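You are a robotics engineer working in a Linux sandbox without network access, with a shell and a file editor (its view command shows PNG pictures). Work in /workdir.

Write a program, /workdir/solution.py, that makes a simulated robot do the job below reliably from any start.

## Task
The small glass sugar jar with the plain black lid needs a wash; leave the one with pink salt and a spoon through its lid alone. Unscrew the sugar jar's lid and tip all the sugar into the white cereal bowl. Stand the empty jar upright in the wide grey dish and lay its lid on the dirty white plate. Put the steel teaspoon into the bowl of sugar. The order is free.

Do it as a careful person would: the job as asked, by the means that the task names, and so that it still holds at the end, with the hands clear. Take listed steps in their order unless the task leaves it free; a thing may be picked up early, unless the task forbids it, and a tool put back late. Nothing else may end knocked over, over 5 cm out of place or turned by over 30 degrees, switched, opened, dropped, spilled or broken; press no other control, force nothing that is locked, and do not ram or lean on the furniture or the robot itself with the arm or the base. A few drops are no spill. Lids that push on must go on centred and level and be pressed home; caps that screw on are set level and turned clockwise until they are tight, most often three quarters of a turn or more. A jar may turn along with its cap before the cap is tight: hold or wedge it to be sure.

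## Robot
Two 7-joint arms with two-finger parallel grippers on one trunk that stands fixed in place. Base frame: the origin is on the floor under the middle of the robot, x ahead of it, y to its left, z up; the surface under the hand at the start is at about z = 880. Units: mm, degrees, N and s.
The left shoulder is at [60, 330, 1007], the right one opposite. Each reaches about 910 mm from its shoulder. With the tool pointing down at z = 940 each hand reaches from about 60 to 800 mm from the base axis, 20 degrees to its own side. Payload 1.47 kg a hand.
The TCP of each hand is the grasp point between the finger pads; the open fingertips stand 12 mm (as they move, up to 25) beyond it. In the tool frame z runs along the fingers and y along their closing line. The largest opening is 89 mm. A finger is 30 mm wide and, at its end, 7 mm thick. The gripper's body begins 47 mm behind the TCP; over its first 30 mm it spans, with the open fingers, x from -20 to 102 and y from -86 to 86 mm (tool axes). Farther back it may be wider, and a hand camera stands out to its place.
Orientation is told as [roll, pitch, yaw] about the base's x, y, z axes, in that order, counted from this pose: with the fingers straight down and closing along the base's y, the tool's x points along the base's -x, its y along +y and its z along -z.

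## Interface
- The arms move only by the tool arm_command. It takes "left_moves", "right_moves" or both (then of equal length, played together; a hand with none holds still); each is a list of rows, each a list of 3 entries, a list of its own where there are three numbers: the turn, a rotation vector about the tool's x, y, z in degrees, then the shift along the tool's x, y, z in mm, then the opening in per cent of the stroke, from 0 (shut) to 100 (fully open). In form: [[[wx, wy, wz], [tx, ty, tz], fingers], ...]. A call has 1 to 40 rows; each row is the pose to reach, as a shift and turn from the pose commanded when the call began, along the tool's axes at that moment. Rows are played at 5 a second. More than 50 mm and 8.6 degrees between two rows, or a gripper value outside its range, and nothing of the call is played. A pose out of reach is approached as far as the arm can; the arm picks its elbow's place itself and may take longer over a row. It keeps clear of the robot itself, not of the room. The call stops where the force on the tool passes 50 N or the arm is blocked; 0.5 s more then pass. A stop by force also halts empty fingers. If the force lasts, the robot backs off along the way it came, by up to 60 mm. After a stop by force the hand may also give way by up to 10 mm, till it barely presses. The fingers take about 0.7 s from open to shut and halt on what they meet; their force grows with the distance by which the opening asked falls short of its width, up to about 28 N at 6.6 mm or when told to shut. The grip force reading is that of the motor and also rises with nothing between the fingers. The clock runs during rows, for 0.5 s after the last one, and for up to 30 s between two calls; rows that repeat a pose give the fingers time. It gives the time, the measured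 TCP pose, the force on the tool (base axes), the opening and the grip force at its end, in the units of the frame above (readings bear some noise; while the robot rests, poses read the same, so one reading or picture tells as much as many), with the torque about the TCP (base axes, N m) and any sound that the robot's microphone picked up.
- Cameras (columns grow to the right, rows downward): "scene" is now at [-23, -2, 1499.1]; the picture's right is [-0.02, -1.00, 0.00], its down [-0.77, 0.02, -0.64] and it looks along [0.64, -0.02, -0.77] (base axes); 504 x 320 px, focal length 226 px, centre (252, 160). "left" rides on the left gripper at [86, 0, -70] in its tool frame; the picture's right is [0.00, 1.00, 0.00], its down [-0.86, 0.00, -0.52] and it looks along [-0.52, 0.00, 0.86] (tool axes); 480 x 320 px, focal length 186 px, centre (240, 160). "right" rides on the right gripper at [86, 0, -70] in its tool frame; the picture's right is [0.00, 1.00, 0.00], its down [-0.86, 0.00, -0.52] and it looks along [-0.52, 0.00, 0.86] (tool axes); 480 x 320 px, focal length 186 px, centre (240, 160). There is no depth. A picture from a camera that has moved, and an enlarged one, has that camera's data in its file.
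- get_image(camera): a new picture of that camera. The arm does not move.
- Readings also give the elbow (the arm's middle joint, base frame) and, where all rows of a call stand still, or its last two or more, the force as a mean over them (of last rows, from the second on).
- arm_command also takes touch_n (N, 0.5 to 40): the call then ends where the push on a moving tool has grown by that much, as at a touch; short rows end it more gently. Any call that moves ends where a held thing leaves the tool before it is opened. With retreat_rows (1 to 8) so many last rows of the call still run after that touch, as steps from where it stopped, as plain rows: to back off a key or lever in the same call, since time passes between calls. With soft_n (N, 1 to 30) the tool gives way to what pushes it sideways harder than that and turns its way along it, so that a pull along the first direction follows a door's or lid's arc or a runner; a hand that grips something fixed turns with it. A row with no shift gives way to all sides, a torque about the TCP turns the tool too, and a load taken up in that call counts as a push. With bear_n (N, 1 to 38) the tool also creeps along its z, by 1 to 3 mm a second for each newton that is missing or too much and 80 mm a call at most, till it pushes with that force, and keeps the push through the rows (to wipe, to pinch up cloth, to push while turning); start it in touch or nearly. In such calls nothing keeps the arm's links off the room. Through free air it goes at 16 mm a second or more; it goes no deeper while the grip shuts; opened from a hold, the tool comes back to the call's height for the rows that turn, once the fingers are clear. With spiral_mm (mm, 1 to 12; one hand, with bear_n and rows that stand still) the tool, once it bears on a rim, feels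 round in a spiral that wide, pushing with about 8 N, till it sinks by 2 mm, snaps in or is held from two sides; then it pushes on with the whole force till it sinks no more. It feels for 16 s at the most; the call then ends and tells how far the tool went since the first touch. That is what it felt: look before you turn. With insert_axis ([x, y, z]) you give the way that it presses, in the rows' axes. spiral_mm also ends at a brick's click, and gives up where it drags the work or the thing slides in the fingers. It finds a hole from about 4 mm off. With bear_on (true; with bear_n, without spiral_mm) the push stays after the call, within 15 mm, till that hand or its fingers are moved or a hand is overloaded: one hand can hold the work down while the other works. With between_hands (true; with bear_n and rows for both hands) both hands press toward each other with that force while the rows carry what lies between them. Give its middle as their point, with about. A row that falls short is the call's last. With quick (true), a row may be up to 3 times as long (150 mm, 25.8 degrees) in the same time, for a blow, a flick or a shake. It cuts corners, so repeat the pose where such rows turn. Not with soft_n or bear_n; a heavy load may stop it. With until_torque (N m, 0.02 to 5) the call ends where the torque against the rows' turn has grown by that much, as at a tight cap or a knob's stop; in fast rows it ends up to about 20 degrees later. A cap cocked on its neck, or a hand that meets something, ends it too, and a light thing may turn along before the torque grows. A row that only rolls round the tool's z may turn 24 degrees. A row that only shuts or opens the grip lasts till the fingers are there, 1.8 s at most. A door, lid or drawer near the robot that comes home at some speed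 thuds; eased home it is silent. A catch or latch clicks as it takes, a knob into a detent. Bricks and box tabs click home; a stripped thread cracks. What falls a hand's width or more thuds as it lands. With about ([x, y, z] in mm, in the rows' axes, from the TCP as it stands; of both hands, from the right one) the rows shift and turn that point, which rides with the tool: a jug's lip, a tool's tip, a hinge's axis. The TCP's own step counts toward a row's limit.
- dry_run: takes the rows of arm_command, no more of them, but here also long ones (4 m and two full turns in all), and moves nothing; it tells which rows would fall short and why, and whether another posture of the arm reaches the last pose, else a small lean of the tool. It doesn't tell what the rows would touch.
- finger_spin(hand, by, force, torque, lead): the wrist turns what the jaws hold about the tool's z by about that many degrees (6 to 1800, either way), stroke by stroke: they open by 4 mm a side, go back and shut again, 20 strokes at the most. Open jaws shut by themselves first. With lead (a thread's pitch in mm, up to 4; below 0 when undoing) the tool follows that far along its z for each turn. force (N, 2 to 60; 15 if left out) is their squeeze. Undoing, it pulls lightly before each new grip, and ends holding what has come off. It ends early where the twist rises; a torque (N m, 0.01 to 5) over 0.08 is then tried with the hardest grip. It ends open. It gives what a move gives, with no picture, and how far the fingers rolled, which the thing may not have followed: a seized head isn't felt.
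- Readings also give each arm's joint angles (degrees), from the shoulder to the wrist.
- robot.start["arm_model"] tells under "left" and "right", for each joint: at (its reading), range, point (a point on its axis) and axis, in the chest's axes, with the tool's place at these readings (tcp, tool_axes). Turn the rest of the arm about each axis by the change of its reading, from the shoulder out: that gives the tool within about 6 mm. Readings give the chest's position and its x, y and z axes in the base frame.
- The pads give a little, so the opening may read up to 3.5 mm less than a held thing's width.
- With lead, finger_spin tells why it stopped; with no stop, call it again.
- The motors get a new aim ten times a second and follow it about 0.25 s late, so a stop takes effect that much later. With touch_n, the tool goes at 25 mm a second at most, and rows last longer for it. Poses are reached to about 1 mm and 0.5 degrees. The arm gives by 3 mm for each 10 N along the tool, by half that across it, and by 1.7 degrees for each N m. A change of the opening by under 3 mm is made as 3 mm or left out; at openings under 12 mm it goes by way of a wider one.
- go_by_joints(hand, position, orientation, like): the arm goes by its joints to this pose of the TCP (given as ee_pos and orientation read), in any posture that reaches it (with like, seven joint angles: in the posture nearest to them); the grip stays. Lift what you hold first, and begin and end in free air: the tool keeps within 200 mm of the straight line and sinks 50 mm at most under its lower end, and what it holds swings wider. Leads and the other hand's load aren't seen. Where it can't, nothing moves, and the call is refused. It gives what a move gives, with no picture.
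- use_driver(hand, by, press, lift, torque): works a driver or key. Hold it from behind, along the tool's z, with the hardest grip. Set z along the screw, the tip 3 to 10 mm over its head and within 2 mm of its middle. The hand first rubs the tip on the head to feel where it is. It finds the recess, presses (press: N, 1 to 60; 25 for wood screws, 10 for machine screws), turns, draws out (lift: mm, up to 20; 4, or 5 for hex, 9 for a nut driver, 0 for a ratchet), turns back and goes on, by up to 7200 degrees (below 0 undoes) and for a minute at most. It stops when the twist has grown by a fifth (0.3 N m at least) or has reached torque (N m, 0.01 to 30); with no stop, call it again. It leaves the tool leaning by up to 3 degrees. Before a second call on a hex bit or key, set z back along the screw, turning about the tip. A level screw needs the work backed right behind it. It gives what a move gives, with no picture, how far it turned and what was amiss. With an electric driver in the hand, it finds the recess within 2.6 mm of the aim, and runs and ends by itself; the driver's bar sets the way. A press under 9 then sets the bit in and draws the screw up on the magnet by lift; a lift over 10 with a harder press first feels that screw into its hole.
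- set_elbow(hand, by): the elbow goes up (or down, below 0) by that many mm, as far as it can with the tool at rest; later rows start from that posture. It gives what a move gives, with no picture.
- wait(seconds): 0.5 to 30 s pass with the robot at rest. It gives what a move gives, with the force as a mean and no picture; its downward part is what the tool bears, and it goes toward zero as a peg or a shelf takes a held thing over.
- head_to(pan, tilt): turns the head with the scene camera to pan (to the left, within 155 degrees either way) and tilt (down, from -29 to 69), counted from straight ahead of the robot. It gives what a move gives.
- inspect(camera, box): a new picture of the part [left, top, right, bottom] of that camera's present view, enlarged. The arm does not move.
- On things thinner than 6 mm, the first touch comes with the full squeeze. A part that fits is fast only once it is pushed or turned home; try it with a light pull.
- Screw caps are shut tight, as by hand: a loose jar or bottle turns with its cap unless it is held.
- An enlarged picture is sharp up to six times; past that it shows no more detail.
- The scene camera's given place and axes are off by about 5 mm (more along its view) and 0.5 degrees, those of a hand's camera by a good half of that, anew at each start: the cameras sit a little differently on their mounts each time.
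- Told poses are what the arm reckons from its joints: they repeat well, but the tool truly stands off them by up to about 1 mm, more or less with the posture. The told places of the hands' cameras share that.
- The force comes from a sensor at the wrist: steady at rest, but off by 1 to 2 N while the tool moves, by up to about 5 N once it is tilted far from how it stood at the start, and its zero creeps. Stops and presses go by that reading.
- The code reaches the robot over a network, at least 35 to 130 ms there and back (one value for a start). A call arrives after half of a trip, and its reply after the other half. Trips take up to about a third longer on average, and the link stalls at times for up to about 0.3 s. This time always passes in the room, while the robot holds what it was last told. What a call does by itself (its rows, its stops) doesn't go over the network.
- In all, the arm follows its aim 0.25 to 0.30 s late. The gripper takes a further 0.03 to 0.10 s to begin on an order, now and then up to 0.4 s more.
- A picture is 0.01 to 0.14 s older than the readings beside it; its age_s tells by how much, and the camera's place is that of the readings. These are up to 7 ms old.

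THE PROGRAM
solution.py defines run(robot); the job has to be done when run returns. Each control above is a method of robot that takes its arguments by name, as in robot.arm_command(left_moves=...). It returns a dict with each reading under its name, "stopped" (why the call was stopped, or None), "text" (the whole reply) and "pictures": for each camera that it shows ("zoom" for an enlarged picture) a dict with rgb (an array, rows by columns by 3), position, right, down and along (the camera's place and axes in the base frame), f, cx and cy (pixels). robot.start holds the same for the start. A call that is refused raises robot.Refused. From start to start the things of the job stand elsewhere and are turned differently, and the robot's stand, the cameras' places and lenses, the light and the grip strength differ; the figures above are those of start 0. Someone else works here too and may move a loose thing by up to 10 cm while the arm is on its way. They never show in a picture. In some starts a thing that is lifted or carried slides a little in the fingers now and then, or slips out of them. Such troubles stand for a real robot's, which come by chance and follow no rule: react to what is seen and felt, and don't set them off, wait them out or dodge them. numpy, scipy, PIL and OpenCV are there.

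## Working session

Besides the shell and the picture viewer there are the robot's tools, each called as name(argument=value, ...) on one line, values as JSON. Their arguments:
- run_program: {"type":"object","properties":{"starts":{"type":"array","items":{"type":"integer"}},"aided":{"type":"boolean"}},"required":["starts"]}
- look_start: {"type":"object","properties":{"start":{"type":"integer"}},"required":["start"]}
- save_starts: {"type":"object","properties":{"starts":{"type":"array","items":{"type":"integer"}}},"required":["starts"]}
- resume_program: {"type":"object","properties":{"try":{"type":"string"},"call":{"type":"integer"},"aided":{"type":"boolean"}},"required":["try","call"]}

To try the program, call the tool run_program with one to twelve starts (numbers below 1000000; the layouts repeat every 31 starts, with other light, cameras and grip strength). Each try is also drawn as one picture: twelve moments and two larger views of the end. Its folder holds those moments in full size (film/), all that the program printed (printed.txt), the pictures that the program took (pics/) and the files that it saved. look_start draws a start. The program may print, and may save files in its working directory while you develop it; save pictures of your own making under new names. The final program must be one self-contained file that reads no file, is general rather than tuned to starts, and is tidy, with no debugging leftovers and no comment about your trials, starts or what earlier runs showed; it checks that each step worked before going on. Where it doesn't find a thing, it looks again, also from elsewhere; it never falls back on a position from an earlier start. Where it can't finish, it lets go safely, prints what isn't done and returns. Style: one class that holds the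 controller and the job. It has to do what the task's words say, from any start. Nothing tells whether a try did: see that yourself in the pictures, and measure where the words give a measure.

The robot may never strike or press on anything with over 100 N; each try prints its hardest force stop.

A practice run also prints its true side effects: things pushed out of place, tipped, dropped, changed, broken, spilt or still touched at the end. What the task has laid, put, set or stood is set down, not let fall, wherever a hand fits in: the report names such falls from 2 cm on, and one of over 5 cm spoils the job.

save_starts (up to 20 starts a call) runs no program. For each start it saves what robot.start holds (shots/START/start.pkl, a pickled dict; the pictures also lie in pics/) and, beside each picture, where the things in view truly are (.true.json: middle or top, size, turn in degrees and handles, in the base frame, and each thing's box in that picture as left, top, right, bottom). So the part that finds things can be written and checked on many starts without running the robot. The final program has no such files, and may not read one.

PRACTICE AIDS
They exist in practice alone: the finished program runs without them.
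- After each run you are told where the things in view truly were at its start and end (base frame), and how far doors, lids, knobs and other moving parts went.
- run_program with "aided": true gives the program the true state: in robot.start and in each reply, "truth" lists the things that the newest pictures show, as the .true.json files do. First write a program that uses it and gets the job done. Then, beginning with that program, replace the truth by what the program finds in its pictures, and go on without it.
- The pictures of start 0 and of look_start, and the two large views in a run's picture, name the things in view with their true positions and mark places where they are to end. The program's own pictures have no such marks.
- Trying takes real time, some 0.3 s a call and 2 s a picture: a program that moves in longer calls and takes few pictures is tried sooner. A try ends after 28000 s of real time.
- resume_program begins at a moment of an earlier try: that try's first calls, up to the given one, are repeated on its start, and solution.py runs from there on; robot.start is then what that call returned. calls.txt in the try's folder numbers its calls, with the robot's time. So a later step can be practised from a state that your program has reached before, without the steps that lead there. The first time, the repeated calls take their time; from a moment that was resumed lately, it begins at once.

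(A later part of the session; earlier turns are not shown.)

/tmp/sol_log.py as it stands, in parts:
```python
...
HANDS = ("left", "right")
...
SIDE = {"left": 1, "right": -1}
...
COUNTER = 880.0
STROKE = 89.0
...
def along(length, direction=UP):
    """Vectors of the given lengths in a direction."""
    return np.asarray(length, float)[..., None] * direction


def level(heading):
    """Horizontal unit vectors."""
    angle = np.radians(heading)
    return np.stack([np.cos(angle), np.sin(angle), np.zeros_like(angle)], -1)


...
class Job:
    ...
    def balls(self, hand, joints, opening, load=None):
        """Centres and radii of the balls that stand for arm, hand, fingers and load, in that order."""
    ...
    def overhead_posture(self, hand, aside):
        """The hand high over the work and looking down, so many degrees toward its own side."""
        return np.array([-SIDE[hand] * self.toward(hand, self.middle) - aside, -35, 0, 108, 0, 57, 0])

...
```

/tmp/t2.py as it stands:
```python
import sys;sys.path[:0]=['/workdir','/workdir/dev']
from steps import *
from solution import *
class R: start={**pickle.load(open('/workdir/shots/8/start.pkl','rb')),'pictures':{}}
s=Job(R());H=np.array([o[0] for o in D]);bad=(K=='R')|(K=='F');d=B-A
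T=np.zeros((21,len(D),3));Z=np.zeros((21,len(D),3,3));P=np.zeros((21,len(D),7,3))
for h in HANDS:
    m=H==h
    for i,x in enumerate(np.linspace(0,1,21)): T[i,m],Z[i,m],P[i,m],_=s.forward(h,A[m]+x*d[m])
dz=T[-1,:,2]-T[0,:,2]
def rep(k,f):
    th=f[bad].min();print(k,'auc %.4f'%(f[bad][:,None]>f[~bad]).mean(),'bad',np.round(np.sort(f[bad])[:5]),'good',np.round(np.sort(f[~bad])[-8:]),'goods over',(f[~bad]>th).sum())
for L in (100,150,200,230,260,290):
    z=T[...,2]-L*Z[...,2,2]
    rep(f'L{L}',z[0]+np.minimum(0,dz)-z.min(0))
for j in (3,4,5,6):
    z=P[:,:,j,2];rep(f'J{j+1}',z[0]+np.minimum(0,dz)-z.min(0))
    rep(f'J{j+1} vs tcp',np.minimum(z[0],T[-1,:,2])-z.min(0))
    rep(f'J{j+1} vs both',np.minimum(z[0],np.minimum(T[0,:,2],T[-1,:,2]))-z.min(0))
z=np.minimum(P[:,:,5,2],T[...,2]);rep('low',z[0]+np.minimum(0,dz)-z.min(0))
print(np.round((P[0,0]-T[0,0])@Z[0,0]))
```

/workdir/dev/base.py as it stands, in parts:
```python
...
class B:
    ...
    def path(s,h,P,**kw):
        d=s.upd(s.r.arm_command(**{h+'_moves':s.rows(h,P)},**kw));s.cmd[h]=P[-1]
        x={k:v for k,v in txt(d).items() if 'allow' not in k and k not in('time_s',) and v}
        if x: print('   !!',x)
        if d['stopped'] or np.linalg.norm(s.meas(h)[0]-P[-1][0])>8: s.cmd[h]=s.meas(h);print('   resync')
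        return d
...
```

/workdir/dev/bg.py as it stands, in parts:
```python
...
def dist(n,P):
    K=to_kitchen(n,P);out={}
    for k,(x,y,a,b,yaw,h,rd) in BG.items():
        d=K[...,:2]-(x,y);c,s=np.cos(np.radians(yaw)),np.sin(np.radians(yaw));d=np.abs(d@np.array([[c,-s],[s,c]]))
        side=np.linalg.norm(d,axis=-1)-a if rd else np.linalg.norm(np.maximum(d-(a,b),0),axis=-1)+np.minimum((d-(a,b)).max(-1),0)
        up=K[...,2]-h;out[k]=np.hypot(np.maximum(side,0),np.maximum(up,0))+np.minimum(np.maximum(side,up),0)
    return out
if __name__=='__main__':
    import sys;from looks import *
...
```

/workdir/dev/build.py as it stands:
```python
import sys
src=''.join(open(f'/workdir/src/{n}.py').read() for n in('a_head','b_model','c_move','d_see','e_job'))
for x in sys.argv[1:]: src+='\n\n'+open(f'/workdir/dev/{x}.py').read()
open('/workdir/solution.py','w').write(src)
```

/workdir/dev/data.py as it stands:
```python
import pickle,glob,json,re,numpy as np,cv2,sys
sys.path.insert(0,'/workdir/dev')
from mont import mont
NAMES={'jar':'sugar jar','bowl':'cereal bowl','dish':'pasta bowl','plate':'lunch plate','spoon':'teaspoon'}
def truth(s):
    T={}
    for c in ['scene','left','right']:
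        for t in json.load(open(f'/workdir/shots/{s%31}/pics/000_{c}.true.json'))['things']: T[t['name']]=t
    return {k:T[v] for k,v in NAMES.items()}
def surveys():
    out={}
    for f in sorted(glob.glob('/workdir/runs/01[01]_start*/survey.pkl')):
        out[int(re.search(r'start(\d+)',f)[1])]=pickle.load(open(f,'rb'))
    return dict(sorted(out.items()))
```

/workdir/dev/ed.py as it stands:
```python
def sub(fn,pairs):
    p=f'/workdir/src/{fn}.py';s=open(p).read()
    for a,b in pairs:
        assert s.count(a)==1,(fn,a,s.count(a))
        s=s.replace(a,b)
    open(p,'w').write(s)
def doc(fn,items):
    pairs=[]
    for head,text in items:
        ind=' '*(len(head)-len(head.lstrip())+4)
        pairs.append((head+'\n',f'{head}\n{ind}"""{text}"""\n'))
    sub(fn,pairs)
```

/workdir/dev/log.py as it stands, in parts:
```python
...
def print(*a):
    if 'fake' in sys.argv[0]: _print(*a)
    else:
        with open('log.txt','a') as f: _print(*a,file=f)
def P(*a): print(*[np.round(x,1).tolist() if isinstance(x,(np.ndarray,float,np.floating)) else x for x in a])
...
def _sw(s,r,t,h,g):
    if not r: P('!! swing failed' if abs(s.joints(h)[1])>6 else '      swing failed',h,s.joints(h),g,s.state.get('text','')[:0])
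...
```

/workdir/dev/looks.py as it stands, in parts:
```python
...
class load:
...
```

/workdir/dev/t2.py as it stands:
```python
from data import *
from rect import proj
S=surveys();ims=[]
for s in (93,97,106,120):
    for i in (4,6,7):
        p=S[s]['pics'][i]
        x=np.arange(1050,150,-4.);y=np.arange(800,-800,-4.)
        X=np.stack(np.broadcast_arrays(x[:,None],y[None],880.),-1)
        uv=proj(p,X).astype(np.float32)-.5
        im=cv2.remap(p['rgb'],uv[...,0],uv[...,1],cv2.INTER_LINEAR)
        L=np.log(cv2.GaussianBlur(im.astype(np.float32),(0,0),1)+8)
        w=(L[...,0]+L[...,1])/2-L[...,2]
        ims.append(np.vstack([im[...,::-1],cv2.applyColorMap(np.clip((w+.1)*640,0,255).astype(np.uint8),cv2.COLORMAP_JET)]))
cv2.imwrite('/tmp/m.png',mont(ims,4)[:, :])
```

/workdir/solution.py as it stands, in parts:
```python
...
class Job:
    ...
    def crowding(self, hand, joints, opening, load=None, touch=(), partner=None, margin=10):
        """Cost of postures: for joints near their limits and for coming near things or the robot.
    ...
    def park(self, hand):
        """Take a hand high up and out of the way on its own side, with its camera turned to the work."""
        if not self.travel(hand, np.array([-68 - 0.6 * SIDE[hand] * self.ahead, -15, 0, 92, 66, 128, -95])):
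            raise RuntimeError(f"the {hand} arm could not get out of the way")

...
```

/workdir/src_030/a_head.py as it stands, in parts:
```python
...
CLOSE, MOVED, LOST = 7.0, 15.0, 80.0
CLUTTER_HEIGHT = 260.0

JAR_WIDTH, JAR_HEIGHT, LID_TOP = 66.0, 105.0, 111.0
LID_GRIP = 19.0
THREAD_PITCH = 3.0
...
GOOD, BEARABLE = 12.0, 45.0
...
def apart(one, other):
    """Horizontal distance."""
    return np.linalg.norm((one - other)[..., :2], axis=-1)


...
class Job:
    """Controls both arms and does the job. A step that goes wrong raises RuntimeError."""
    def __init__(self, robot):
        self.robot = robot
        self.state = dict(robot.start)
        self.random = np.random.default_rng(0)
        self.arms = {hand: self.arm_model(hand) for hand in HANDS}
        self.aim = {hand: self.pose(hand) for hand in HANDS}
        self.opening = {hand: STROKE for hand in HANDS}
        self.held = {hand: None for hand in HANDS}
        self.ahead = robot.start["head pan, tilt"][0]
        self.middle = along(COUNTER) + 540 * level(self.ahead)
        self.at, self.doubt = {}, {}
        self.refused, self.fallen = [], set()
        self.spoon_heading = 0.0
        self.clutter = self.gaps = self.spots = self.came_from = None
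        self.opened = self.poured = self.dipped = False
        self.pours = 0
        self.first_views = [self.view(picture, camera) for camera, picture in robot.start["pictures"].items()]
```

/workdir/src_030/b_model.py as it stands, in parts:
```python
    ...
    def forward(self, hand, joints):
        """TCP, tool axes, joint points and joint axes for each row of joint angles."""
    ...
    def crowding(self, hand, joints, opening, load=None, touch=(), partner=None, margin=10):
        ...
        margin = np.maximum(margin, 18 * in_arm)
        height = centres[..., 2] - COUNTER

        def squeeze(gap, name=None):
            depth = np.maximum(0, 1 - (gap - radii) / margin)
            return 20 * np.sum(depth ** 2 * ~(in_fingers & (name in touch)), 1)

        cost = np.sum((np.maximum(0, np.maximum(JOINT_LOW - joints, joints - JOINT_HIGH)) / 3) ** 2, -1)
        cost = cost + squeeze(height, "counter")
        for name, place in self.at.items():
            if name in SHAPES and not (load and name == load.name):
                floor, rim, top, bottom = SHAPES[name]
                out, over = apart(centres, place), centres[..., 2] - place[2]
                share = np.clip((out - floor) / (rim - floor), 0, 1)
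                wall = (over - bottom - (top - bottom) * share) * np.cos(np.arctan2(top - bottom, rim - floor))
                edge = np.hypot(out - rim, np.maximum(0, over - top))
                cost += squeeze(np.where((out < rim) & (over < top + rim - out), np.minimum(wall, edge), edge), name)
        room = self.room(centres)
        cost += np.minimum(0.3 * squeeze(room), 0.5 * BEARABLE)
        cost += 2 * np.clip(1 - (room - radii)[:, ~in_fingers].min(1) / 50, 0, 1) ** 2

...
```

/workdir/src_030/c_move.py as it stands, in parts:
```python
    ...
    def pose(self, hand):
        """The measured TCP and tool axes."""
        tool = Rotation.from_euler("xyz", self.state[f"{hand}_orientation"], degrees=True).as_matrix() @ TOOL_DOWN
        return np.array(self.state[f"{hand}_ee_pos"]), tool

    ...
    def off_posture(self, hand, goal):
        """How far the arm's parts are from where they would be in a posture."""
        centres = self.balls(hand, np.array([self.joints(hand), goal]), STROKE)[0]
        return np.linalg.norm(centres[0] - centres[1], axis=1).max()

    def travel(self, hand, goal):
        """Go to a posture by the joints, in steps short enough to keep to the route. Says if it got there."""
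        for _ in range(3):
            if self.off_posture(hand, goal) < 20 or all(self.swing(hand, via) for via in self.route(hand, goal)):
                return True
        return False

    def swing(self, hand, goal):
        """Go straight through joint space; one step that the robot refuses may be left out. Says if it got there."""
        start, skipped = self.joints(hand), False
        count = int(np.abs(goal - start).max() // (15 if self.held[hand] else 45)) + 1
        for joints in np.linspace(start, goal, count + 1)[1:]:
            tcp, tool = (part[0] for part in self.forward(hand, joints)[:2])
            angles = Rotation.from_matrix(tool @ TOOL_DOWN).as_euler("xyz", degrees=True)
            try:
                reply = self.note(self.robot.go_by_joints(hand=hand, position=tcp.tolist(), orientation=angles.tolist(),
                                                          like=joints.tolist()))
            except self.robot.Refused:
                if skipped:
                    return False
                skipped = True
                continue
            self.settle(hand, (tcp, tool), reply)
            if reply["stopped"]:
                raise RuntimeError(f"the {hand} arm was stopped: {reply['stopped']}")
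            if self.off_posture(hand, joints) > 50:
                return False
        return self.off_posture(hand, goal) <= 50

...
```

```bash
cd /workdir; cat >> /tmp/t2.py <<'EOF'
f=np.minimum(0,dz)-(P[-1,:,5,2]-P[0,:,5,2]);print(np.sort(f[bad])[:8].round())
s.clutter=None
for h in HANDS:
  for ahead in (0,-24):
    s.ahead=ahead;s.middle=along(COUNTER)+540*level(ahead)
    for nm,q in (('park',np.array([-68 - 0.6 * SIDE[h] * s.ahead, -15, 0, 92, 66, 128, -95])),('o20',s.overhead_posture(h,20)),('o-10',s.overhead_posture(h,-10)),('o45',s.overhead_posture(h,45))):
        c,r=s.balls(h,q,STROKE);c=c[0];hi=c[:,2]+r>1480
        print(h,ahead,nm,'top %.0f'%(c[:,2]+r).max(),'x of high %.0f'%(c[hi,0]+r[hi]).max(initial=0),'fwd %.0f'%(c[hi]@level(ahead)+r[hi]).max(initial=0))
EOF
python /tmp/t2.py | tail -17; cat dev/fake.py; cat dev/fakeall.sh; cat dev/log.py
```

```text
[61. 64. 65. 65. 67. 68. 68. 72.]
left 0 park top 1520 x of high 352 fwd 352
left 0 o20 top 1567 x of high 482 fwd 482
left 0 o-10 top 1567 x of high 377 fwd 377
left 0 o45 top 1567 x of high 489 fwd 489
left -24 park top 1520 x of high 382 fwd 184
left -24 o20 top 1567 x of high 434 fwd 352
left -24 o-10 top 1567 x of high 278 fwd 269
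left -24 o45 top 1567 x of high 492 fwd 337
right 0 park top 1520 x of high 352 fwd 352
right 0 o20 top 1567 x of high 482 fwd 482
right 0 o-10 top 1567 x of high 377 fwd 377
right 0 o45 top 1567 x of high 488 fwd 488
right -24 park top 1520 x of high 306 fwd 503
right -24 o20 top 1567 x of high 493 fwd 604
right -24 o-10 top 1567 x of high 459 fwd 486
right -24 o45 top 1567 x of high 437 fwd 621
"""kinematic stand-in for checking the planner offline"""
import sys,pickle,json,io,contextlib,time,traceback;sys.path[:0]=['/workdir','/workdir/dev']
import numpy as np
import solution as S
from types import SimpleNamespace as NS
from data import truth,NAMES
import bg,copy,os
class Fake:
    class Refused(Exception): pass
    def __init__(s,n):
        s.n=n;s.start=pickle.load(open(f'/workdir/shots/{n}/start.pkl','rb'));s.T=truth(n);s.start['truth']=list(s.T.values())
        s.j=S.Job(s);s.q={h:s.j.joints(h) for h in S.HANDS};s.aim=dict(s.j.aim);s.w={h:89 for h in S.HANDS};s.t=0;s.k=0;s.near={}
    def rep(s,stop=None):
        d={'stopped':stop,'time_s':round(s.t,1)}
        for h in S.HANDS:
            p,R=[x[0] for x in s.j.forward(h,s.q[h])[:2]]
            d.update({h+'_ee_pos':p.round(1).tolist(),h+'_orientation':S.Rotation.from_matrix(R@S.TOOL_DOWN).as_euler('xyz',degrees=True).tolist(),h+'_joint angles':s.q[h].tolist(),h+'_width':s.w[h],h+'_ft_force':[0,0,0]})
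        return d
    def clear(s,h,Q,kind):
        job=s.job;c,r=job.balls(h,Q,s.w[h]);d=bg.dist(s.n,c)
        where='/'.join(f.name for f in traceback.extract_stack() if f.name in('survey','park','unscrew','pour','hold_jar','stand_jar','lay_lid','fetch_lid','fetch_spoon','dip_spoon'))
        names=[f.name for f in traceback.extract_stack()];held=job.held[h];tcp,tool=job.forward(h,Q)[:2]
        if held:
            ring=33*S.level(np.arange(0,360,20.))
            P={'spoon':lambda:held.head+np.outer(np.linspace(20,-120,15),held.axes[:,0]),'lid':lambda:ring+(0,0,19),
               'jar':lambda:np.vstack([held.foot+ring@S.facing(0.,held.grip[0])+z*held.axis for z in(0,50,105)])}[held.name]()
            X=tcp[:,None]+P@tool.transpose(0,2,1)
        for k in('bowl','plate','dish','jar'):
            if k not in job.at or k=='jar' and kind=='R' and names[-4]!='approach' and 'approach' not in names and where.split('/')[-1] in('unscrew','hold_jar','stand_jar'): continue
            _,R,H,_=S.SHAPES[k];p=job.at[k];f=lambda Y:np.hypot(S.apart(Y,p)-R,np.where(S.apart(Y,p)>R,np.maximum(0,Y[...,2]-p[2]-H),Y[...,2]-p[2]-H))
            d['*'+k]=f(c)
            if held and not(held.name=='spoon' and k=='bowl' and 'approach' not in names):
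                v=f(X).min();key=('**'+k,held.name+':'+where.split('/')[-1])
                if v<s.near.get(key,(999,))[0]: s.near[key]=(v,'')
        for k,v in d.items():
            v=v-r;key=(k,kind+':'+where.split('/')[-1]+':'+h[0]);i=np.unravel_index(v.argmin(),v.shape)[1]
            if v.min()<s.near.get(key,(999,))[0]: s.near[key]=(v.min(),i)
    def go_by_joints(s,hand,position,orientation,like):
        s.clear(hand,np.linspace(s.q[hand],like,8),'J')
        s.t+=.8+np.abs(s.q[hand]-like).max()/45;s.q[hand]=np.array(like);s.aim[hand]=tuple(x[0] for x in s.j.forward(hand,like)[:2]);return s.rep()
    def dry_run(s,**k): return {}
    def head_to(s,**k): return s.rep()
    def arm_command(s,touch_n=None,**k):
        (h,rows),=k.items();h=h[:-6];p0,R0=s.aim[h]
        for w,t,g in rows:
            s.aim[h]=(p0+R0@t,R0@S.turn(np.array(w,float)));q0=s.q[h];s.q[h]=s.j.inverse(h,s.q[h][None],s.aim[h],4)[0];s.t+=.2;s.clear(h,np.linspace(q0,s.q[h],4),'R')
            s.w[h]=g*.89 if g else (6 if s.w[h]<40 else 66)
        s.t+=.6
        return s.rep('touch' if touch_n else None)
def snap(j,*a,**k): return None
S.Job.handle_in_bowl=lambda *a:1;S.Job.grains_in_jar=lambda *a:0
def find(j,name,views,centre,span):
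    t=j.robot.T.get(name);p=j.at[name] if name in j.at else np.array(t['centre'][:2]+[880.])
    return NS(score=1,place=p.copy(),heading=t['yaw'] if t else 0,doubt=3,shown=1)
_mc=S.Job.map_clutter
def map_clutter(j,views):
    import glob,cv2
    fs=[f for f in sorted(glob.glob('/workdir/runs/*/looks.pkl')) if int(f.split('_start')[1].split('/')[0])%31==j.robot.n%31 and not any(k in f for k in('/020','/021','/024','/025'))]
    if not fs: return _mc(j,j.first_views)
    from looks import load
    L=load(fs[-1]);ids=L.looked[0]['ids'];_mc(j,[L.view(i) for i in range(max(ids)+2)])
S.Job.snap=snap;S.Job.find=find;S.Job.map_clutter=map_clutter
ROUTES=[]
_route=S.Job.route
def route(j,hand,goal):
    ROUTES.append(dict(hand=hand,goal=goal,state={k:v for k,v in j.state.items() if k.startswith(('left','right'))},at=copy.deepcopy(j.at),opening=dict(j.opening),held=bool(j.held[hand]),mapped=j.clutter is not None))
    return _route(j,hand,goal)
S.Job.route=route
if __name__=='__main__':
    for n in map(int,sys.argv[1:]):
        ROUTES.clear();r=Fake(n);buf=io.StringIO();t=time.time();err=''
        with contextlib.redirect_stdout(buf):
            try: r.job=S.Job(r);r.job.random=np.random.default_rng(int(os.environ.get('SEED',0)));r.job.run()
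            except Exception as e: err=repr(e);traceback.print_exc(file=buf)
        open(f'/tmp/fake{n}.txt','w').write(buf.getvalue())
        L=buf.getvalue().split('\n');used=[]
        for i,l in enumerate(L):
            if l.strip().startswith('plan'): last=l.split()
            if l.strip().startswith('use'): used.append(l.split()[1])
            if 'Trouble' in l: used.append(l)
        print(n,'cpu %.0f'%(time.time()-t),'t %.0f'%r.t,err,' '.join(used),'|',' '.join(f'{k[0]}@{k[1]}#{v[1]}={v[0]:.0f}' for k,v in sorted(r.near.items(),key=lambda x:x[1][0]) if v[0]<(30 if k[0][0]!='*' else 12)),flush=True)
        pickle.dump(ROUTES,open(f'/tmp/routes{n}.pkl','wb'))
#!/bin/bash
cd /tmp; export OMP_NUM_THREADS=1 OPENBLAS_NUM_THREADS=1
timeout 1500 python /workdir/dev/fake.py $(seq 0 2 30) > /tmp/fa0.txt 2>&1 &
timeout 1500 python /workdir/dev/fake.py $(seq 1 2 30) > /tmp/fa1.txt 2>&1; wait
sort -n /tmp/fa0.txt /tmp/fa1.txt > /tmp/fa.txt
import time,sys,traceback,pickle
_print=print
def print(*a):
    if 'fake' in sys.argv[0]: _print(*a)
    else:
        with open('log.txt','a') as f: _print(*a,file=f)
def P(*a): print(*[np.round(x,1).tolist() if isinstance(x,(np.ndarray,float,np.floating)) else x for x in a])
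def _wrap(name,after):
    f=getattr(Job,name)
    def g(s,*a,**k):
        t=time.process_time();r=f(s,*a,**k);after(s,r,time.process_time()-t,*a,**k);return r
    setattr(Job,name,g)
_wrap('plan',lambda s,r,t,*a,**k:P('      plan',a[1].__qualname__.split('.')[1],a[0],'cost',r.cost,r.values,r.keys[1].round().astype(int),'%.1fs'%t))
def _rt(s,r,t,h,g):
    q=np.array([s.joints(h)]+list(r));J=np.concatenate([np.linspace(a,b,12) for a,b in zip(q,q[1:])]);c=s.crowding(h,J,s.opening[h],margin=10)
    P('!! route' if c[2:-1].max()>25 and s.clutter is not None else '      route',h,len(r),[int(np.abs(x).max()) for x in np.diff(q,axis=0)],'worst %.0f at %d/%d'%(c.max(),c.argmax(),len(c)),s.state['time_s'])
_wrap('route',_rt)
def _sw(s,r,t,h,g):
    if not r: P('!! swing failed' if abs(s.joints(h)[1])>6 else '      swing failed',h,s.joints(h),g,s.state.get('text','')[:0])
_wrap('swing',_sw)
def _mv(s,r,t,h,*a,**k):
    d=s.state;P('   ',d['time_s'],sys._getframe(2).f_code.co_name,h,d[h+'_ee_pos'],'F',d[h+'_ft_force'],'T',d[h+'_ft_torque'],'w',d[h+'_width'],d[h+'_grip_force'],'touch' if r is True else '')
_wrap('move',_mv);_wrap('fingers',_mv)
_wrap('in_reach',lambda s,r,t,h,p: r or P('!! dry run refused',h,s.state['time_s'],[v for k,v in s.robot.dry_run(**s.rows(h,p)).items() if 'short' in k]))
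_wrap('approach',lambda s,r,t,n,p:P('      use',f'{n}/{r.hand[0]}:{r.cost:.0f}',r.values,r.keys[1].round().astype(int)))
SEEN=set();PICS=[];LOOKED=[];REPLIES=[]
def _vw(s,r,t,pic,cam):
    r.id=len(PICS);PICS.append(dict(pic={k:v for k,v in pic.items() if k!='rgb'},png=cv2.imencode('.png',pic['rgb'])[1],cam=cam,state={k:v for k,v in s.state.items() if k.startswith(('left','right','time'))},held={h:v and dict(vars(v)) for h,v in s.held.items()}))
_wrap('view',_vw)
def _fd(s,r,t,name,views,centre,span):
    where='/'.join(f.name for f in traceback.extract_stack() if f.name in('survey','close_in','approach','unscrew','pour','hold_jar','stand_jar','lay_lid','fetch_lid','fetch_spoon','dip_spoon'))
    LOOKED.append(dict(name=name,ids=[v.id for v in views],centre=np.array(centre),span=span,opened=s.opened,where=where,place=r.place,score=r.score,heading=r.heading,h0=s.spoon_heading,doubt=dict(s.doubt),at={k:v.copy() for k,v in s.at.items()}))
    P('      find',len(LOOKED)-1,name,where,r.place,r.heading if name=='spoon' else '','score %.2f shown %.2f'%(r.score,r.shown),'off',apart(r.place,centre),'%.1fs'%t)
_wrap('find',_fd)
_hb=Job.handle_in_bowl
def _hb2(s,v,h):
    r=_hb(s,v,h)
    if sys._getframe(1).f_code.co_name!='dip_spoon': return r
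    LOOKED.append(dict(name='handle',ids=[v.id],where='handle',opened=True,at={k:v.copy() for k,v in s.at.items()},heading=h));P('!! handle %.2f'%r,'controls',['%.2f'%_hb(s,v,h+d) for d in(45,-45)],'pic',v.id);return r
Job.handle_in_bowl=_hb2
_wrap('grains_in_jar',lambda s,r,t,h:P('!! grains %.2f'%r if r>.12 else '      grains %.2f'%r))
def _nt(s,r,t,d):
    if d.get('stopped') and 'as much as was asked' not in d['stopped']: P('!! stopped',s.state['time_s'],d['stopped'])
    for k in d:
        if k not in s.robot.start and k not in('stopped','text','truth') and d[k] and 'mean force' not in k and 'allow' not in k and 'stopped' not in k and (k,str(d[k])) not in SEEN: SEEN.add((k,str(d[k])));P('!! key',s.state['time_s'],k,d[k])
_wrap('note',_nt)
class Spy:
    def __init__(s,r): s.r=r;s.n=0;s.t=time.time()
    def __getattr__(s,k):
        v=getattr(s.r,k)
        if k in('start','Refused'): return v
        def f(**a):
            s.n+=1
            if s.n>1200 or time.time()-s.t>2400: raise SystemError('too long')
            d=v(**a)
            if k in('get_image','inspect'): REPLIES.append({'truth':d.get('truth')})
            return d
        return f
def run(robot):
    job=None
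    try: job=Job(Spy(robot));job.run();P('Done',job.state['time_s'])
    except Exception as e:
        print(traceback.format_exc());print('!! CRASH',repr(e));_print('CRASH',repr(e))
    pickle.dump(dict(pics=PICS,looked=LOOKED,start={k:v for k,v in robot.start.items() if k!='pictures'},clutter=job and job.clutter is not None and job.clutter.sum(0).astype(np.uint8)),open('looks.pkl','wb'))
```

```bash
cd /workdir && PYTHONPATH=dev python - <<'EOF'
from ed import *
sub('src/a_head.py',[('''CLUTTER_HEIGHT = 260.0
''','''CLUTTER_HEIGHT = 260.0
# Wall cupboards may hang so far out from a shoulder and so high over the counter.
CUPBOARDS = (560.0, 640.0)
'''),
('''        self.refused, self.fallen = [], set()
''','''        self.refused, self.bumps, self.fallen = [], [], set()
''')])
sub('src/b_model.py',[('''        cost = cost + squeeze(height, "counter")
''','''        cost = cost + squeeze(height, "counter")
        cost += squeeze(np.maximum(CUPBOARDS[0] - apart(centres, self.arms[hand].points[0]), CUPBOARDS[1] - height))
        for bump in self.bumps:
            cost += np.minimum(squeeze(np.linalg.norm(centres - bump, axis=-1) - 40), 0.5 * BEARABLE)
''')])
sub('src/c_move.py',[('''    def swing(self, hand, goal):
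        """Go straight through joint space; one step that the robot refuses may be left out. Says if it got there."""
        start, skipped = self.joints(hand), False
        count = int(np.abs(goal - start).max() // (15 if self.held[hand] else 45)) + 1
        for joints in np.linspace(start, goal, count + 1)[1:]:
''','''    def steps(self, hand, goal):
        """Postures on the straight line to the goal, the present one first.

        The robot takes another posture, or none, for a step in which the wrist sinks much more than the TCP.
        """
        start = self.joints(hand)
        least = int(np.abs(goal - start).max() // (15 if self.held[hand] else 45)) + 1
        for count in range(least, 6 * least):
            postures = np.linspace(start, goal, count + 1)
            tcp, _, points, _ = self.forward(hand, postures)
            if np.max(np.minimum(0, np.diff(tcp[:, 2])) - np.diff(points[:, 5, 2])) < 45:
                break
        return postures

    def swing(self, hand, goal, retreat=True):
        """Go straight through joint space, and a step back after a bump. Says if it got there."""
        postures = self.steps(hand, goal)
        for last, joints in zip(postures, postures[1:]):
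'''),
('''                if skipped:
                    return False
                skipped = True
                continue
''','''                return False
'''),
('''                raise RuntimeError(f"the {hand} arm was stopped: {reply['stopped']}")
''','''                self.bumps.append(self.pose(hand)[0])
                if retreat:
                    self.swing(hand, last, retreat=False)
                raise RuntimeError(f"the {hand} arm was stopped on its way")
'''),
('''                return False
        return self.off_posture(hand, goal) <= 50
''','''                return False
        return True
''')])
sub('dev/log.py',[("def _sw(s,r,t,h,g):","def _sw(s,r,t,h,g,**k):")])
sub('dev/bg.py',[("    return out\n","    e=np.stack([692-K[...,0],660-K[...,2]],-1);out['cupboard']=np.linalg.norm(np.maximum(e,0),axis=-1)+np.minimum(e.max(-1),0)\n    return out\n")])
sub('dev/fake.py',[("if v[0]<(30 if k[0][0]!='*' else 12))","if v[0]<(70 if k[0] in('cupboard','rack') else 30 if k[0][0]!='*' else 12))")])
EOF
python dev/build.py && cat > /tmp/t3.py <<'EOF'
import sys,pickle;sys.path[:0]=['/workdir','/workdir/dev']
from solution import *
class R: start={**pickle.load(open('/workdir/shots/8/start.pkl','rb')),'pictures':{}}
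s=Job(R());h='right'
for nm,q in (('park',np.array([-68, -15, 0, 92, 66, 128, -95.])),('o20',s.overhead_posture(h,20)),('hit',np.array([-25.0, 0.1, 35.2, 89.4, -0.6, -28.3, -20.5]))):
    c,r=s.balls(h,q,STROKE);c=c[0]
    print(nm,(np.maximum(560-apart(c,s.arms[h].points[0]),640+880-c[:,2])-r).min())
s.state['right_joint angles']=[-79.3,-14.9,2.2,91.6,66.4,128.6,-95.2]
print(s.steps(h,np.array([61.9,-11.8,-29.6,137.8,139.4,31.3,-153.7])).round())
EOF
python /tmp/t3.py; awk 'length>120' src/*.py
```

```text
park 151.0944018285956
o20 124.61373727026563
hit -38.086901856368854Traceback (most recent call last):
  File "<stdin>", line 2, in <module>
  File "/workdir/dev/ed.py", line 2, in sub
    p=f'/workdir/src/{fn}.py';s=open(p).read()
                                ~~~~^^^
FileNotFoundError: [Errno 2] No such file or directory: '/workdir/src/src/a_head.py.py'
Traceback (most recent call last):
  File "/tmp/t3.py", line 9, in <module>
    print(s.steps(h,np.array([61.9,-11.8,-29.6,137.8,139.4,31.3,-153.7])).round())
          ^^^^^^^
AttributeError: 'Job' object has no attribute 'steps'
```

```bash
cd /workdir && PYTHONPATH=dev python - <<'EOF'
from ed import *
sub('a_head',[('''CLUTTER_HEIGHT = 260.0
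''','''CLUTTER_HEIGHT = 260.0
# Wall cupboards may hang so far out from a shoulder and so high over the counter.
CUPBOARDS = (540.0, 630.0)
'''),
('''        self.refused, self.fallen = [], set()
''','''        self.refused, self.bumps, self.fallen = [], [], set()
''')])
sub('b_model',[('''        cost = cost + squeeze(height, "counter")
''','''        cost = cost + squeeze(height, "counter")
        cost += squeeze(np.maximum(CUPBOARDS[0] - apart(centres, self.arms[hand].points[0]), CUPBOARDS[1] - height))
        for bump in self.bumps:
            cost += np.minimum(squeeze(np.linalg.norm(centres - bump, axis=-1) - 40), 0.5 * BEARABLE)
''')])
sub('c_move',[('''    def swing(self, hand, goal):
        """Go straight through joint space; one step that the robot refuses may be left out. Says if it got there."""
        start, skipped = self.joints(hand), False
        count = int(np.abs(goal - start).max() // (15 if self.held[hand] else 45)) + 1
        for joints in np.linspace(start, goal, count + 1)[1:]:
''','''    def steps(self, hand, goal):
        """Postures on the straight line to the goal, the present one first.

        The robot takes another posture, or none, for a step in which the wrist sinks much more than the TCP.
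        """
        start = self.joints(hand)
        least = int(np.abs(goal - start).max() // (15 if self.held[hand] else 45)) + 1
        for count in range(least, 6 * least):
            postures = np.linspace(start, goal, count + 1)
            tcp, _, points, _ = self.forward(hand, postures)
            if np.max(np.minimum(0, np.diff(tcp[:, 2])) - np.diff(points[:, 5, 2])) < 45:
                break
        return postures

    def swing(self, hand, goal, retreat=True):
        """Go straight through joint space, and a step back after a bump. Says if it got there."""
        postures = self.steps(hand, goal)
        for last, joints in zip(postures, postures[1:]):
'''),
('''                if skipped:
                    return False
                skipped = True
                continue
''','''                return False
'''),
('''                raise RuntimeError(f"the {hand} arm was stopped: {reply['stopped']}")
''','''                self.bumps.append(self.pose(hand)[0])
                if retreat:
                    self.swing(hand, last, retreat=False)
                raise RuntimeError(f"the {hand} arm was stopped on its way")
'''),
('''                return False
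        return self.off_posture(hand, goal) <= 50
''','''                return False
        return True
''')])
sub('../dev/log',[("def _sw(s,r,t,h,g):","def _sw(s,r,t,h,g,**k):")])
sub('../dev/bg',[("    return out\n","    e=np.stack([692-K[...,0],660-K[...,2]],-1);out['cupboard']=np.linalg.norm(np.maximum(e,0),axis=-1)+np.minimum(e.max(-1),0)\n    return out\n")])
sub('../dev/fake',[("if v[0]<(30 if k[0][0]!='*' else 12))","if v[0]<(70 if k[0] in('cupboard','rack') else 30 if k[0][0]!='*' else 12))")])
EOF
python dev/build.py && python /tmp/t3.py; awk 'length>120' src/*.py
cat >> solution.py <<'EOF'

import pickle
def run(robot):
    d=pickle.load(open('/workdir/runs/031_start140/looks.pkl','rb'))['start']
    now=robot.wait(seconds=0.5);out=[]
    class R:
        start={**d,**now,'arm_model':d['arm_model'],'pictures':{},'head pan, tilt':d['head pan, tilt']}
        def __getattr__(s,k): return getattr(robot,k)
        def go_by_joints(x,**k):
            a=s.joints(k['hand']);b=np.array(k['like'])
            try: r=robot.go_by_joints(**k)
            except robot.Refused: out.append((k['hand'],a,b,None));raise
            out.append((k['hand'],a,b,np.array(r[k['hand']+'_joint angles'])));return r
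    s=Job(R());rng=np.random.default_rng(5)
    print(s.swing('right',np.array([61.9,-11.8,-29.6,137.8,139.4,31.3,-153.7])*.7+.3*s.joints('right')),len(out));s.park('right')
    for h in HANDS:
        lo=np.array([-110,-40,-70,65,-150,-20,-150.]);hi=np.array([-70,40,70,135,150,130,150.])
        for n in range(40):
            a=s.joints(h);B=rng.uniform(lo,hi,(300,7));B[:,4]=np.clip(B[:,4],a[4]-90,a[4]+90)
            Q=(a+np.linspace(0.1,1,8)[:,None,None]*(B-a)).reshape(-1,7)
            c=s.balls(h,Q,STROKE)[0]
            cost=(s.crowding(h,Q,STROKE)+np.maximum(0,c[...,0].max(1)-450)+np.maximum(0,-250-c[...,0].min(1))+np.maximum(0,1170-c[:,11:,2].min(1))).reshape(8,-1).max(0)
            s.swing(h,B[np.argmin(cost+rng.uniform(0,30,300))])
        with suppress(RuntimeError): s.park(h)
    I=lambda v:np.round(v).astype(int).tolist()
    bad=[o for o in out if o[3] is None or np.abs(o[3]-o[2])[3:].max()>15]
    print(len(out),len(bad))
    for o in bad[:12]: print(o[0],I(o[1]),I(o[2]),None if o[3] is None else I(o[3]))
EOF
```

```text
park 151.0944018285956
o20 124.61373727026563
hit -38.086901856368854
[[ -79.  -15.    2.   92.   66.  129.  -95.]
 [ -59.  -14.   -2.   98.   77.  115. -104.]
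 [ -39.  -14.   -7.  105.   87.  101. -112.]
 [ -19.  -14.  -11.  111.   98.   87. -120.]
 [   1.  -13.  -16.  118.  108.   73. -129.]
 [  22.  -13.  -21.  125.  119.   59. -137.]
 [  42.  -12.  -25.  131.  129.   45. -145.]
 [  62.  -12.  -30.  138.  139.   31. -154.]]
```

resume_program(try="031_start140", call=33)

```text
start 140: the program ran to its end; ended at 507 s after 292 calls; force stops 0; side effects: none; picture: runs/037_start140/film.png
truly, at the start (base frame, mm): sugar jar middle [549.0, 61.0, 932.0], turned 168.0 degrees; cereal bowl middle [320.0, 257.0, 914.0], turned 39.0 degrees; pasta bowl middle [354.0, -453.0, 902.0], turned -94.0 degrees; sugar jar lid middle [549.0, 61.0, 981.0], turned 168.0 degrees; lunch plate middle [605.0, 300.0, 890.0], turned -90.0 degrees; teaspoon middle [622.0, -61.0, 887.0], turned -76.0 degrees; sponge middle [550.0, -305.0, 896.0]; plastic beaker middle [645.0, -404.0, 977.0], turned -90.0 degrees; lid middle [530.0, 438.0, 996.0], turned -60.0 degrees; plastic beaker middle [645.0, -404.0, 943.0], turned -90.0 degrees
truly, at the end (base frame, mm): sugar jar middle [549.0, 61.0, 932.0], turned 168.0 degrees; cereal bowl middle [320.0, 257.0, 914.0], turned 39.0 degrees; pasta bowl middle [354.0, -453.0, 902.0], turned -94.0 degrees; sugar jar lid middle [549.0, 61.0, 981.0], turned 168.0 degrees; lunch plate middle [605.0, 300.0, 890.0], turned -90.0 degrees; teaspoon middle [622.0, -61.0, 887.0], turned -76.0 degrees; lid middle [530.0, 438.0, 996.0], turned -60.0 degrees; steel pot clip middle [705.0, -587.0, 1259.0], turned -90.0 degrees; frother plunger middle [705.0, -614.0, 1232.0], turned -90.0 degrees; cutlery caddy middle [717.0, -618.0, 1212.0], turned -90.0 degrees; juice box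 middle [530.0, 438.0, 939.0], turned -60.0 degrees; plastic spoon middle [741.0, -604.0, 1234.0], turned 10.0 degrees
truly, parts that move: spray bottle trigger turns from 0 (shut) to 20 (open) degrees: -0 at the start, -0 to -0 on the way, -0 at the end; toaster browning dial turns from 0 (shut) to 250 (open) degrees: 100 at the start, 100 to 100 on the way, 100 at the end; toaster lever slides from 0 (shut) to 76 (open) mm: -0 at the start, -0 to -0 on the way, -0 at the end
True 5
291 1
right [-97, -14, -18, 77, -38, -9, 79] [-95, -9, -31, 65, -24, -16, 120] [-89, -10, -30, 68, -9, -16, 101]
```

```bash
cd /workdir && python dev/build.py log && (nohup bash dev/fakeall.sh >/dev/null 2>&1 &) ; grep -n -B14 -A8 "missed the spoon" runs/031_start136/log.txt | cut -c1-190; echo; grep -E "use |Done" runs/031_start148/log.txt | cut -c1-100; grep -B6 -A3 "Trouble" runs/031_start141/log.txt | cut -c1-170
```

```text
152-      plan plan_dip right cost 1.4 [-112.8, 37.2, 54.9, -4.3] [5, 11, 32, 121, 44, 21, -70] 1.3s
153-      route right 3 [31, 28, 26] worst 0 at 0/36 221.9
154-    240.5 approach right [686.5, -156.8, 996.4] F [-0.2, 0.1, 0.3] T [-0.02, -0.02, 0.0] w 89.0 0.0 
155-      find 30 spoon fetch_spoon/approach [685.4, -163.7, 880.0] -132.0 score 0.79 shown 1.00 off 4.2 0.5s
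156-      use spoon/r:2 [2.6, -0.2, 12.2] [6, 38, 14, 75, -8, 66, -33]
157-    242.3 release right [686.5, -156.8, 996.4] F [-0.1, 0.0, 0.2] T [-0.01, -0.01, 0.0] w 29.4 0.0 
158-    243.2 close_in right [689.4, -156.2, 960.9] F [0.0, 0.2, 0.7] T [-0.03, 0.03, 0.01] w 29.4 0.0 
159-      find 31 spoon fetch_spoon/close_in [684.7, -164.6, 880.0] -132.0 score 0.72 shown 0.82 off 1.1 0.5s
160-    244.8 close_in right [692.9, -156.0, 925.2] F [-0.3, 0.1, 0.4] T [-0.02, -0.03, 0.01] w 29.4 0.1 
161-      find 32 spoon fetch_spoon/close_in [741.2, -153.1, 880.0] 58.4 score 0.32 shown 0.62 off 56.8 0.5s
162-    246.2 fetch_spoon right [693.1, -155.5, 918.8] F [-0.2, 0.2, 0.5] T [-0.03, -0.02, 0.01] w 29.4 0.1 
163-    248.1 fetch_spoon right [693.0, -155.5, 905.6] F [-0.3, 0.2, 1.1] T [-0.02, -0.01, 0.01] w 29.4 0.3 touch
164-    248.8 shift right [692.9, -155.5, 905.6] F [-0.3, 0.2, 0.8] T [-0.03, -0.02, 0.01] w 29.4 0.0 
165-    249.8 grip right [692.9, -155.5, 905.4] F [-0.1, 0.2, 0.5] T [-0.03, 0.0, 0.0] w 0.0 22.2 
166:Trouble: the right hand missed the spoon.
167-    251.0 release right [692.9, -155.4, 905.6] F [-0.1, 0.4, 0.8] T [-0.05, 0.0, 0.01] w 30.1 0.0 
168-    252.4 shift right [691.9, -155.7, 969.9] F [-0.9, 0.0, 0.2] T [-0.02, -0.1, 0.0] w 30.1 0.0 
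169-    254.4 shift right [663.3, -163.8, 1010.3] F [0.1, 0.1, 0.3] T [-0.03, 0.02, 0.0] w 30.1 0.0 
170-    255.1 release left [359.1, 424.4, 1340.3] F [-0.5, -0.8, -0.3] T [0.02, 0.13, 0.02] w 89.0 0.0 
171-      route right 3 [24, 32, 34] worst 0 at 0/36 255.1
172-    262.7 release right [333.7, -483.4, 1339.7] F [1.2, 0.2, 0.8] T [-0.09, 0.17, 0.18] w 89.0 0.0 
173-      find 33 bowl survey [522.7, 13.6, 880.0]  score 1.23 shown 3.00 off 2.5 0.1s
174-      find 34 dish survey [471.6, -373.6, 880.0]  score 1.09 shown 3.00 off 0.2 0.1s

      use jar/l:2 [-105.7, 60.4] [6, 41, 27, 88, 66, 61, -119]
      use None/l:2 [-60.7, 29.6, 17.0, -65.4] [-24, -23, 36, 159, 116, 61, -136]
      use jar/r:1 [-9.2, 58.1] [38, 30, 39, 116, -101, 92, 138]
      use None/l:2 [-45.0, 88.8, 0.0] [-27, -10, 53, 114, 9, 73, -31]
      use plate/l:1 [28.0, 2.3, 0.0, 0.0, -51.1] [-119, -31, 119, 105, 30, 61, 17]
      use jar/r:1 [-9.7, 47.3] [31, 26, 45, 115, -95, 85, 132]
      use bowl/r:6 [-30.5, -0.9, -3.2, 13.2, 18.4, 87.8, 21.4] [21, -29, 41, 145, -60, 67, 71]
      use dish/r:1 [-83.0, 65.9, 1.6, -6.5] [-14, -15, 10, 155, -85, 67, 137]
      use spoon/r:3 [-3.1, 0.1, 12.6] [-10, 16, 24, 108, -7, 60, 12]
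      use bowl/r:3 [-53.6, 42.0, 38.7, -15.9] [-3, 2, 21, 123, 43, 77, 53]
Done 319.4
      find 14 jar hold_jar/close_in [413.6, -137.2, 880.0]  score 0.52 shown 1.00 off 0.8 0.0s
    155.6 hold_jar right [409.6, -136.0, 957.4] F [-0.5, -0.4, -0.4] T [0.01, -0.07, 0.07] w 88.9 0.0 
    157.4 grip right [409.7, -136.1, 957.4] F [-0.2, -0.3, -0.3] T [0.02, -0.07, 0.06] w 65.1 27.5 
    158.9 lift_jar right [409.2, -135.9, 980.1] F [-0.5, -0.7, -0.2] T [0.0, -0.1, 0.08] w 64.4 27.9 
      plan plan_pour right cost 6.0 [28.9, -0.8, -1.3, -1.3, 13.9, 84.8, -23.3] [-3, -5, 56, 125, -116, 24, 85] 1.8s
      plan plan_pour right cost 6.3 [18.2, -0.9, 0.9, -9.1, 14.0, 88.9, -9.7] [16, -2, 45, 125, -99, 43, 76] 1.7s
Trouble: the jar slid down in the right hand.
    169.4 release left [365.7, 401.4, 1340.2] F [0.8, -0.3, -0.2] T [-0.08, 0.05, -0.1] w 88.9 0.1 
      find 15 bowl survey [421.5, 160.4, 880.0]  score 0.56 shown 0.66 off 1.0 0.1s
      find 16 dish survey [456.5, -566.9, 880.0]  score 0.56 shown 1.00 off 6.8 0.1s
--
    303.4 fetch_spoon right [705.3, -143.3, 906.6] F [-0.5, 0.0, 0.9] T [-0.03, -0.06, -0.01] w 29.6 0.1 touch
    304.3 shift right [705.3, -143.3, 906.7] F [-0.6, 0.0, 0.6] T [-0.02, -0.05, -0.01] w 29.6 0.0 
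    305.6 grip right [705.3, -143.2, 906.8] F [0.0, -0.3, 0.6] T [0.03, -0.03, 0.0] w 7.4 28.1 
    306.9 fetch_spoon right [705.2, -142.7, 929.8] F [-0.1, 0.0, -0.4] T [0.01, -0.02, -0.01] w 7.4 27.6 
      plan plan_dip right cost 1.5 [-38.1, 37.6, 13.0, 9.7] [41, 29, 7, 83, 29, 73, 75] 1.5s
!! stopped 311.1 stopped in row 10 (right hand): the held thing left the tool; the commanded pose is now the measured one
Trouble: the spoon slipped out of the right hand.
    313.8 release right [578.6, -25.6, 985.0] F [-0.3, -0.3, -0.2] T [0.04, -0.05, -0.01] w 30.0 0.1 
    315.3 shift right [580.2, -26.2, 1049.1] F [-0.6, -0.4, -0.2] T [0.05, -0.09, -0.02] w 30.0 0.0 
    316.8 shift right [554.4, -41.7, 1089.4] F [-0.6, -0.3, -0.1] T [0.05, -0.1, -0.03] w 30.0 0.1 
```

```bash
cd /workdir; for i in $(seq 1 56); do if pgrep -f dev/fake.py >/dev/null; then sleep 10; else break; fi; done; cat /tmp/fa0.txt /tmp/fa1.txt | wc -l
```

```text
27
```

```bash
cd /workdir && for i in $(seq 1 56); do if pgrep -f "python /workdir/dev/fak[e].py" >/dev/null; then sleep 5; else break; fi; done; sed -E 's/ cpu [0-9]+//; s/\*dish[^ ]*=-[0-9]( |$)//g; s/(jar|None|plate|bowl|dish|spoon)\///g' /tmp/fa.txt | cut -c1-250
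```

```text
0 t 176  r:7 l:4 l:1 r:2 r:6 r:1 r:4 r:2 | *bowl@R:dip_spoon:r#18=8 *bowl@R:pour:r#18=10
1 t 198  l:2 l:1 r:1 l:3 l:0 r:1 r:8 r:3 r:4 r:4 | brush@R:fetch_spoon:r#30=-1 *bowl@R:pour:r#18=7 *bowl@R:dip_spoon:r#18=7 *bowl@R:hold_jar:r#15=11 *bowl@R:unscrew:r#15=11 brush@R:dip_spoon:r#30=18
2 t 201  l:2 l:1 r:1 l:3 l:2 r:1 r:6 r:1 r:3 r:1 | *bowl@R:pour:r#18=9
3 t 189  l:2 l:1 r:6 l:4 l:1 r:1 r:7 r:2 r:3 r:1 | *bowl@R:stand_jar:l#15=6 *bowl@R:pour:r#18=9 brush@R:fetch_spoon:r#26=30
4 t 168  l:15 r:8 r:2 l:1 l:6 l:4 r:2 r:2 | *bowl@R:pour:l#18=9
5 t 177  r:1 l:2 l:1 r:1 r:6 r:1 r:3 r:2 | *bowl@R:pour:r#18=8 *bowl@R:dip_spoon:r#18=12
6 t 178  r:3 l:7 l:1 r:1 r:8 r:1 r:2 r:2 | *bowl@R:pour:r#18=7
7 t 174  r:1 l:2 l:2 r:1 r:7 r:2 r:5 r:2 | *bowl@R:pour:r#18=10 *bowl@R:unscrew:r#20=10 *bowl@R:hold_jar:r#20=10 *bowl@R:dip_spoon:r#18=10
8 t 188  l:2 l:1 r:7 l:5 l:1 r:1 r:6 r:1 r:7 r:1 | brush@R:fetch_spoon:r#30=-4 *bowl@R:pour:r#18=9 *bowl@R:stand_jar:l#15=12 brush@R:dip_spoon:r#30=18
9 t 190  r:1 r:1 r:1 l:4 l:0 r:1 r:6 r:1 r:4 r:2 | *bowl@R:pour:r#18=11 juice@J:park:l#29=30
10 t 182  r:1 l:2 l:0 r:1 r:6 r:1 r:3 r:1 | *bowl@R:pour:r#18=11 *bowl@R:unscrew:r#15=11 *bowl@R:hold_jar:r#15=11
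11 t 181  r:4 l:4 l:1 r:2 r:6 r:3 r:2 r:1 | *bowl@R:dip_spoon:r#18=9 *bowl@R:pour:r#18=11
12 t 196  l:2 l:1 r:2 l:3 l:0 r:1 r:7 r:2 r:2 r:1 | *bowl@R:stand_jar:l#32=3 *bowl@R:pour:r#18=10 *bowl@R:hold_jar:l#13=10 *bowl@R:unscrew:l#13=10
13 t 177  r:1 l:3 l:4 r:1 r:6 r:1 r:5 r:4 | *bowl@R:dip_spoon:r#18=8 *bowl@R:pour:r#18=10
14 t 180  r:1 l:3 l:0 r:1 r:6 r:2 l:2 l:1 | *bowl@R:dip_spoon:l#18=9 *bowl@R:pour:r#18=12
15 t 178  r:1 l:3 l:0 r:1 r:6 r:1 r:3 r:2 | *bowl@R:pour:r#18=10 brush@R:fetch_spoon:r#26=26
16 t 170  r:6 l:4 l:1 r:1 r:7 r:1 r:2 r:0 | *bowl@R:pour:r#18=9
17 t 181  r:3 l:3 l:0 r:1 r:6 r:1 r:5 r:1 | *bowl@R:pour:r#18=9 juice@J:park:l#29=22
18 t 180  r:2 l:3 l:2 r:1 r:6 r:1 l:4 l:2 | *bowl@R:pour:r#18=9
19 t 171  r:2 l:3 l:4 r:1 r:7 r:2 r:8 r:3 | *bowl@R:fetch_spoon:r#18=8 *bowl@R:pour:r#18=11 juice@J:park:l#29=23
20 t 200  l:2 l:1 r:6 l:4 l:1 r:1 r:7 r:2 r:3 r:3 | *bowl@R:dip_spoon:r#18=8 *bowl@R:pour:r#18=10
21 t 185  r:2 l:6 l:2 r:2 r:6 r:1 r:3 r:2 | *bowl@R:pour:r#18=10 *bowl@R:dip_spoon:r#18=11
22 t 182  r:2 l:3 l:2 r:1 r:6 r:1 r:3 r:2 | *bowl@R:pour:r#18=10
23 t 180  r:1 l:3 l:4 r:1 r:6 r:2 r:4 r:2 | 
24 t 208  l:2 l:2 r:1 l:2 l:1 r:1 r:6 r:2 r:3 r:3 | brush@R:fetch_spoon:r#25=-5 *bowl@R:dip_spoon:r#18=8 *bowl@R:pour:r#18=11 brush@R:dip_spoon:r#25=15
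25 t 207  l:2 l:1 r:1 l:3 l:1 r:1 r:6 r:4 r:3 r:2 | *bowl@R:pour:r#18=10
26 t 198  r:2 r:1 r:1 l:3 l:0 r:1 r:6 r:2 r:3 r:2 | *bowl@R:pour:r#18=9 brush@R:stand_jar:r#26=24
27 t 185  r:4 l:3 l:1 l:1 l:8 l:3 l:2 l:1 | *bowl@R:dip_spoon:l#18=11
28 t 181  r:2 l:3 l:4 r:1 r:6 r:1 r:3 r:2 | brush@R:fetch_spoon:r#25=1 *bowl@R:pour:r#18=9 *bowl@R:dip_spoon:r#18=9 brush@R:dip_spoon:r#25=20
29 t 204  l:2 l:1 r:1 l:4 l:0 r:1 r:7 r:2 r:4 r:4 | *bowl@R:stand_jar:l#15=5 *bowl@R:dip_spoon:r#18=7 *bowl@R:pour:r#18=12
30 t 176  r:2 r:1 r:6 l:4 l:1 r:1 r:6 r:2 r:3 r:1 | *bowl@R:pour:r#18=9
```

```bash
cd /workdir && rm -rf src_038 && cp -r src src_038 && python dev/build.py log
```

```text
(no output)
```

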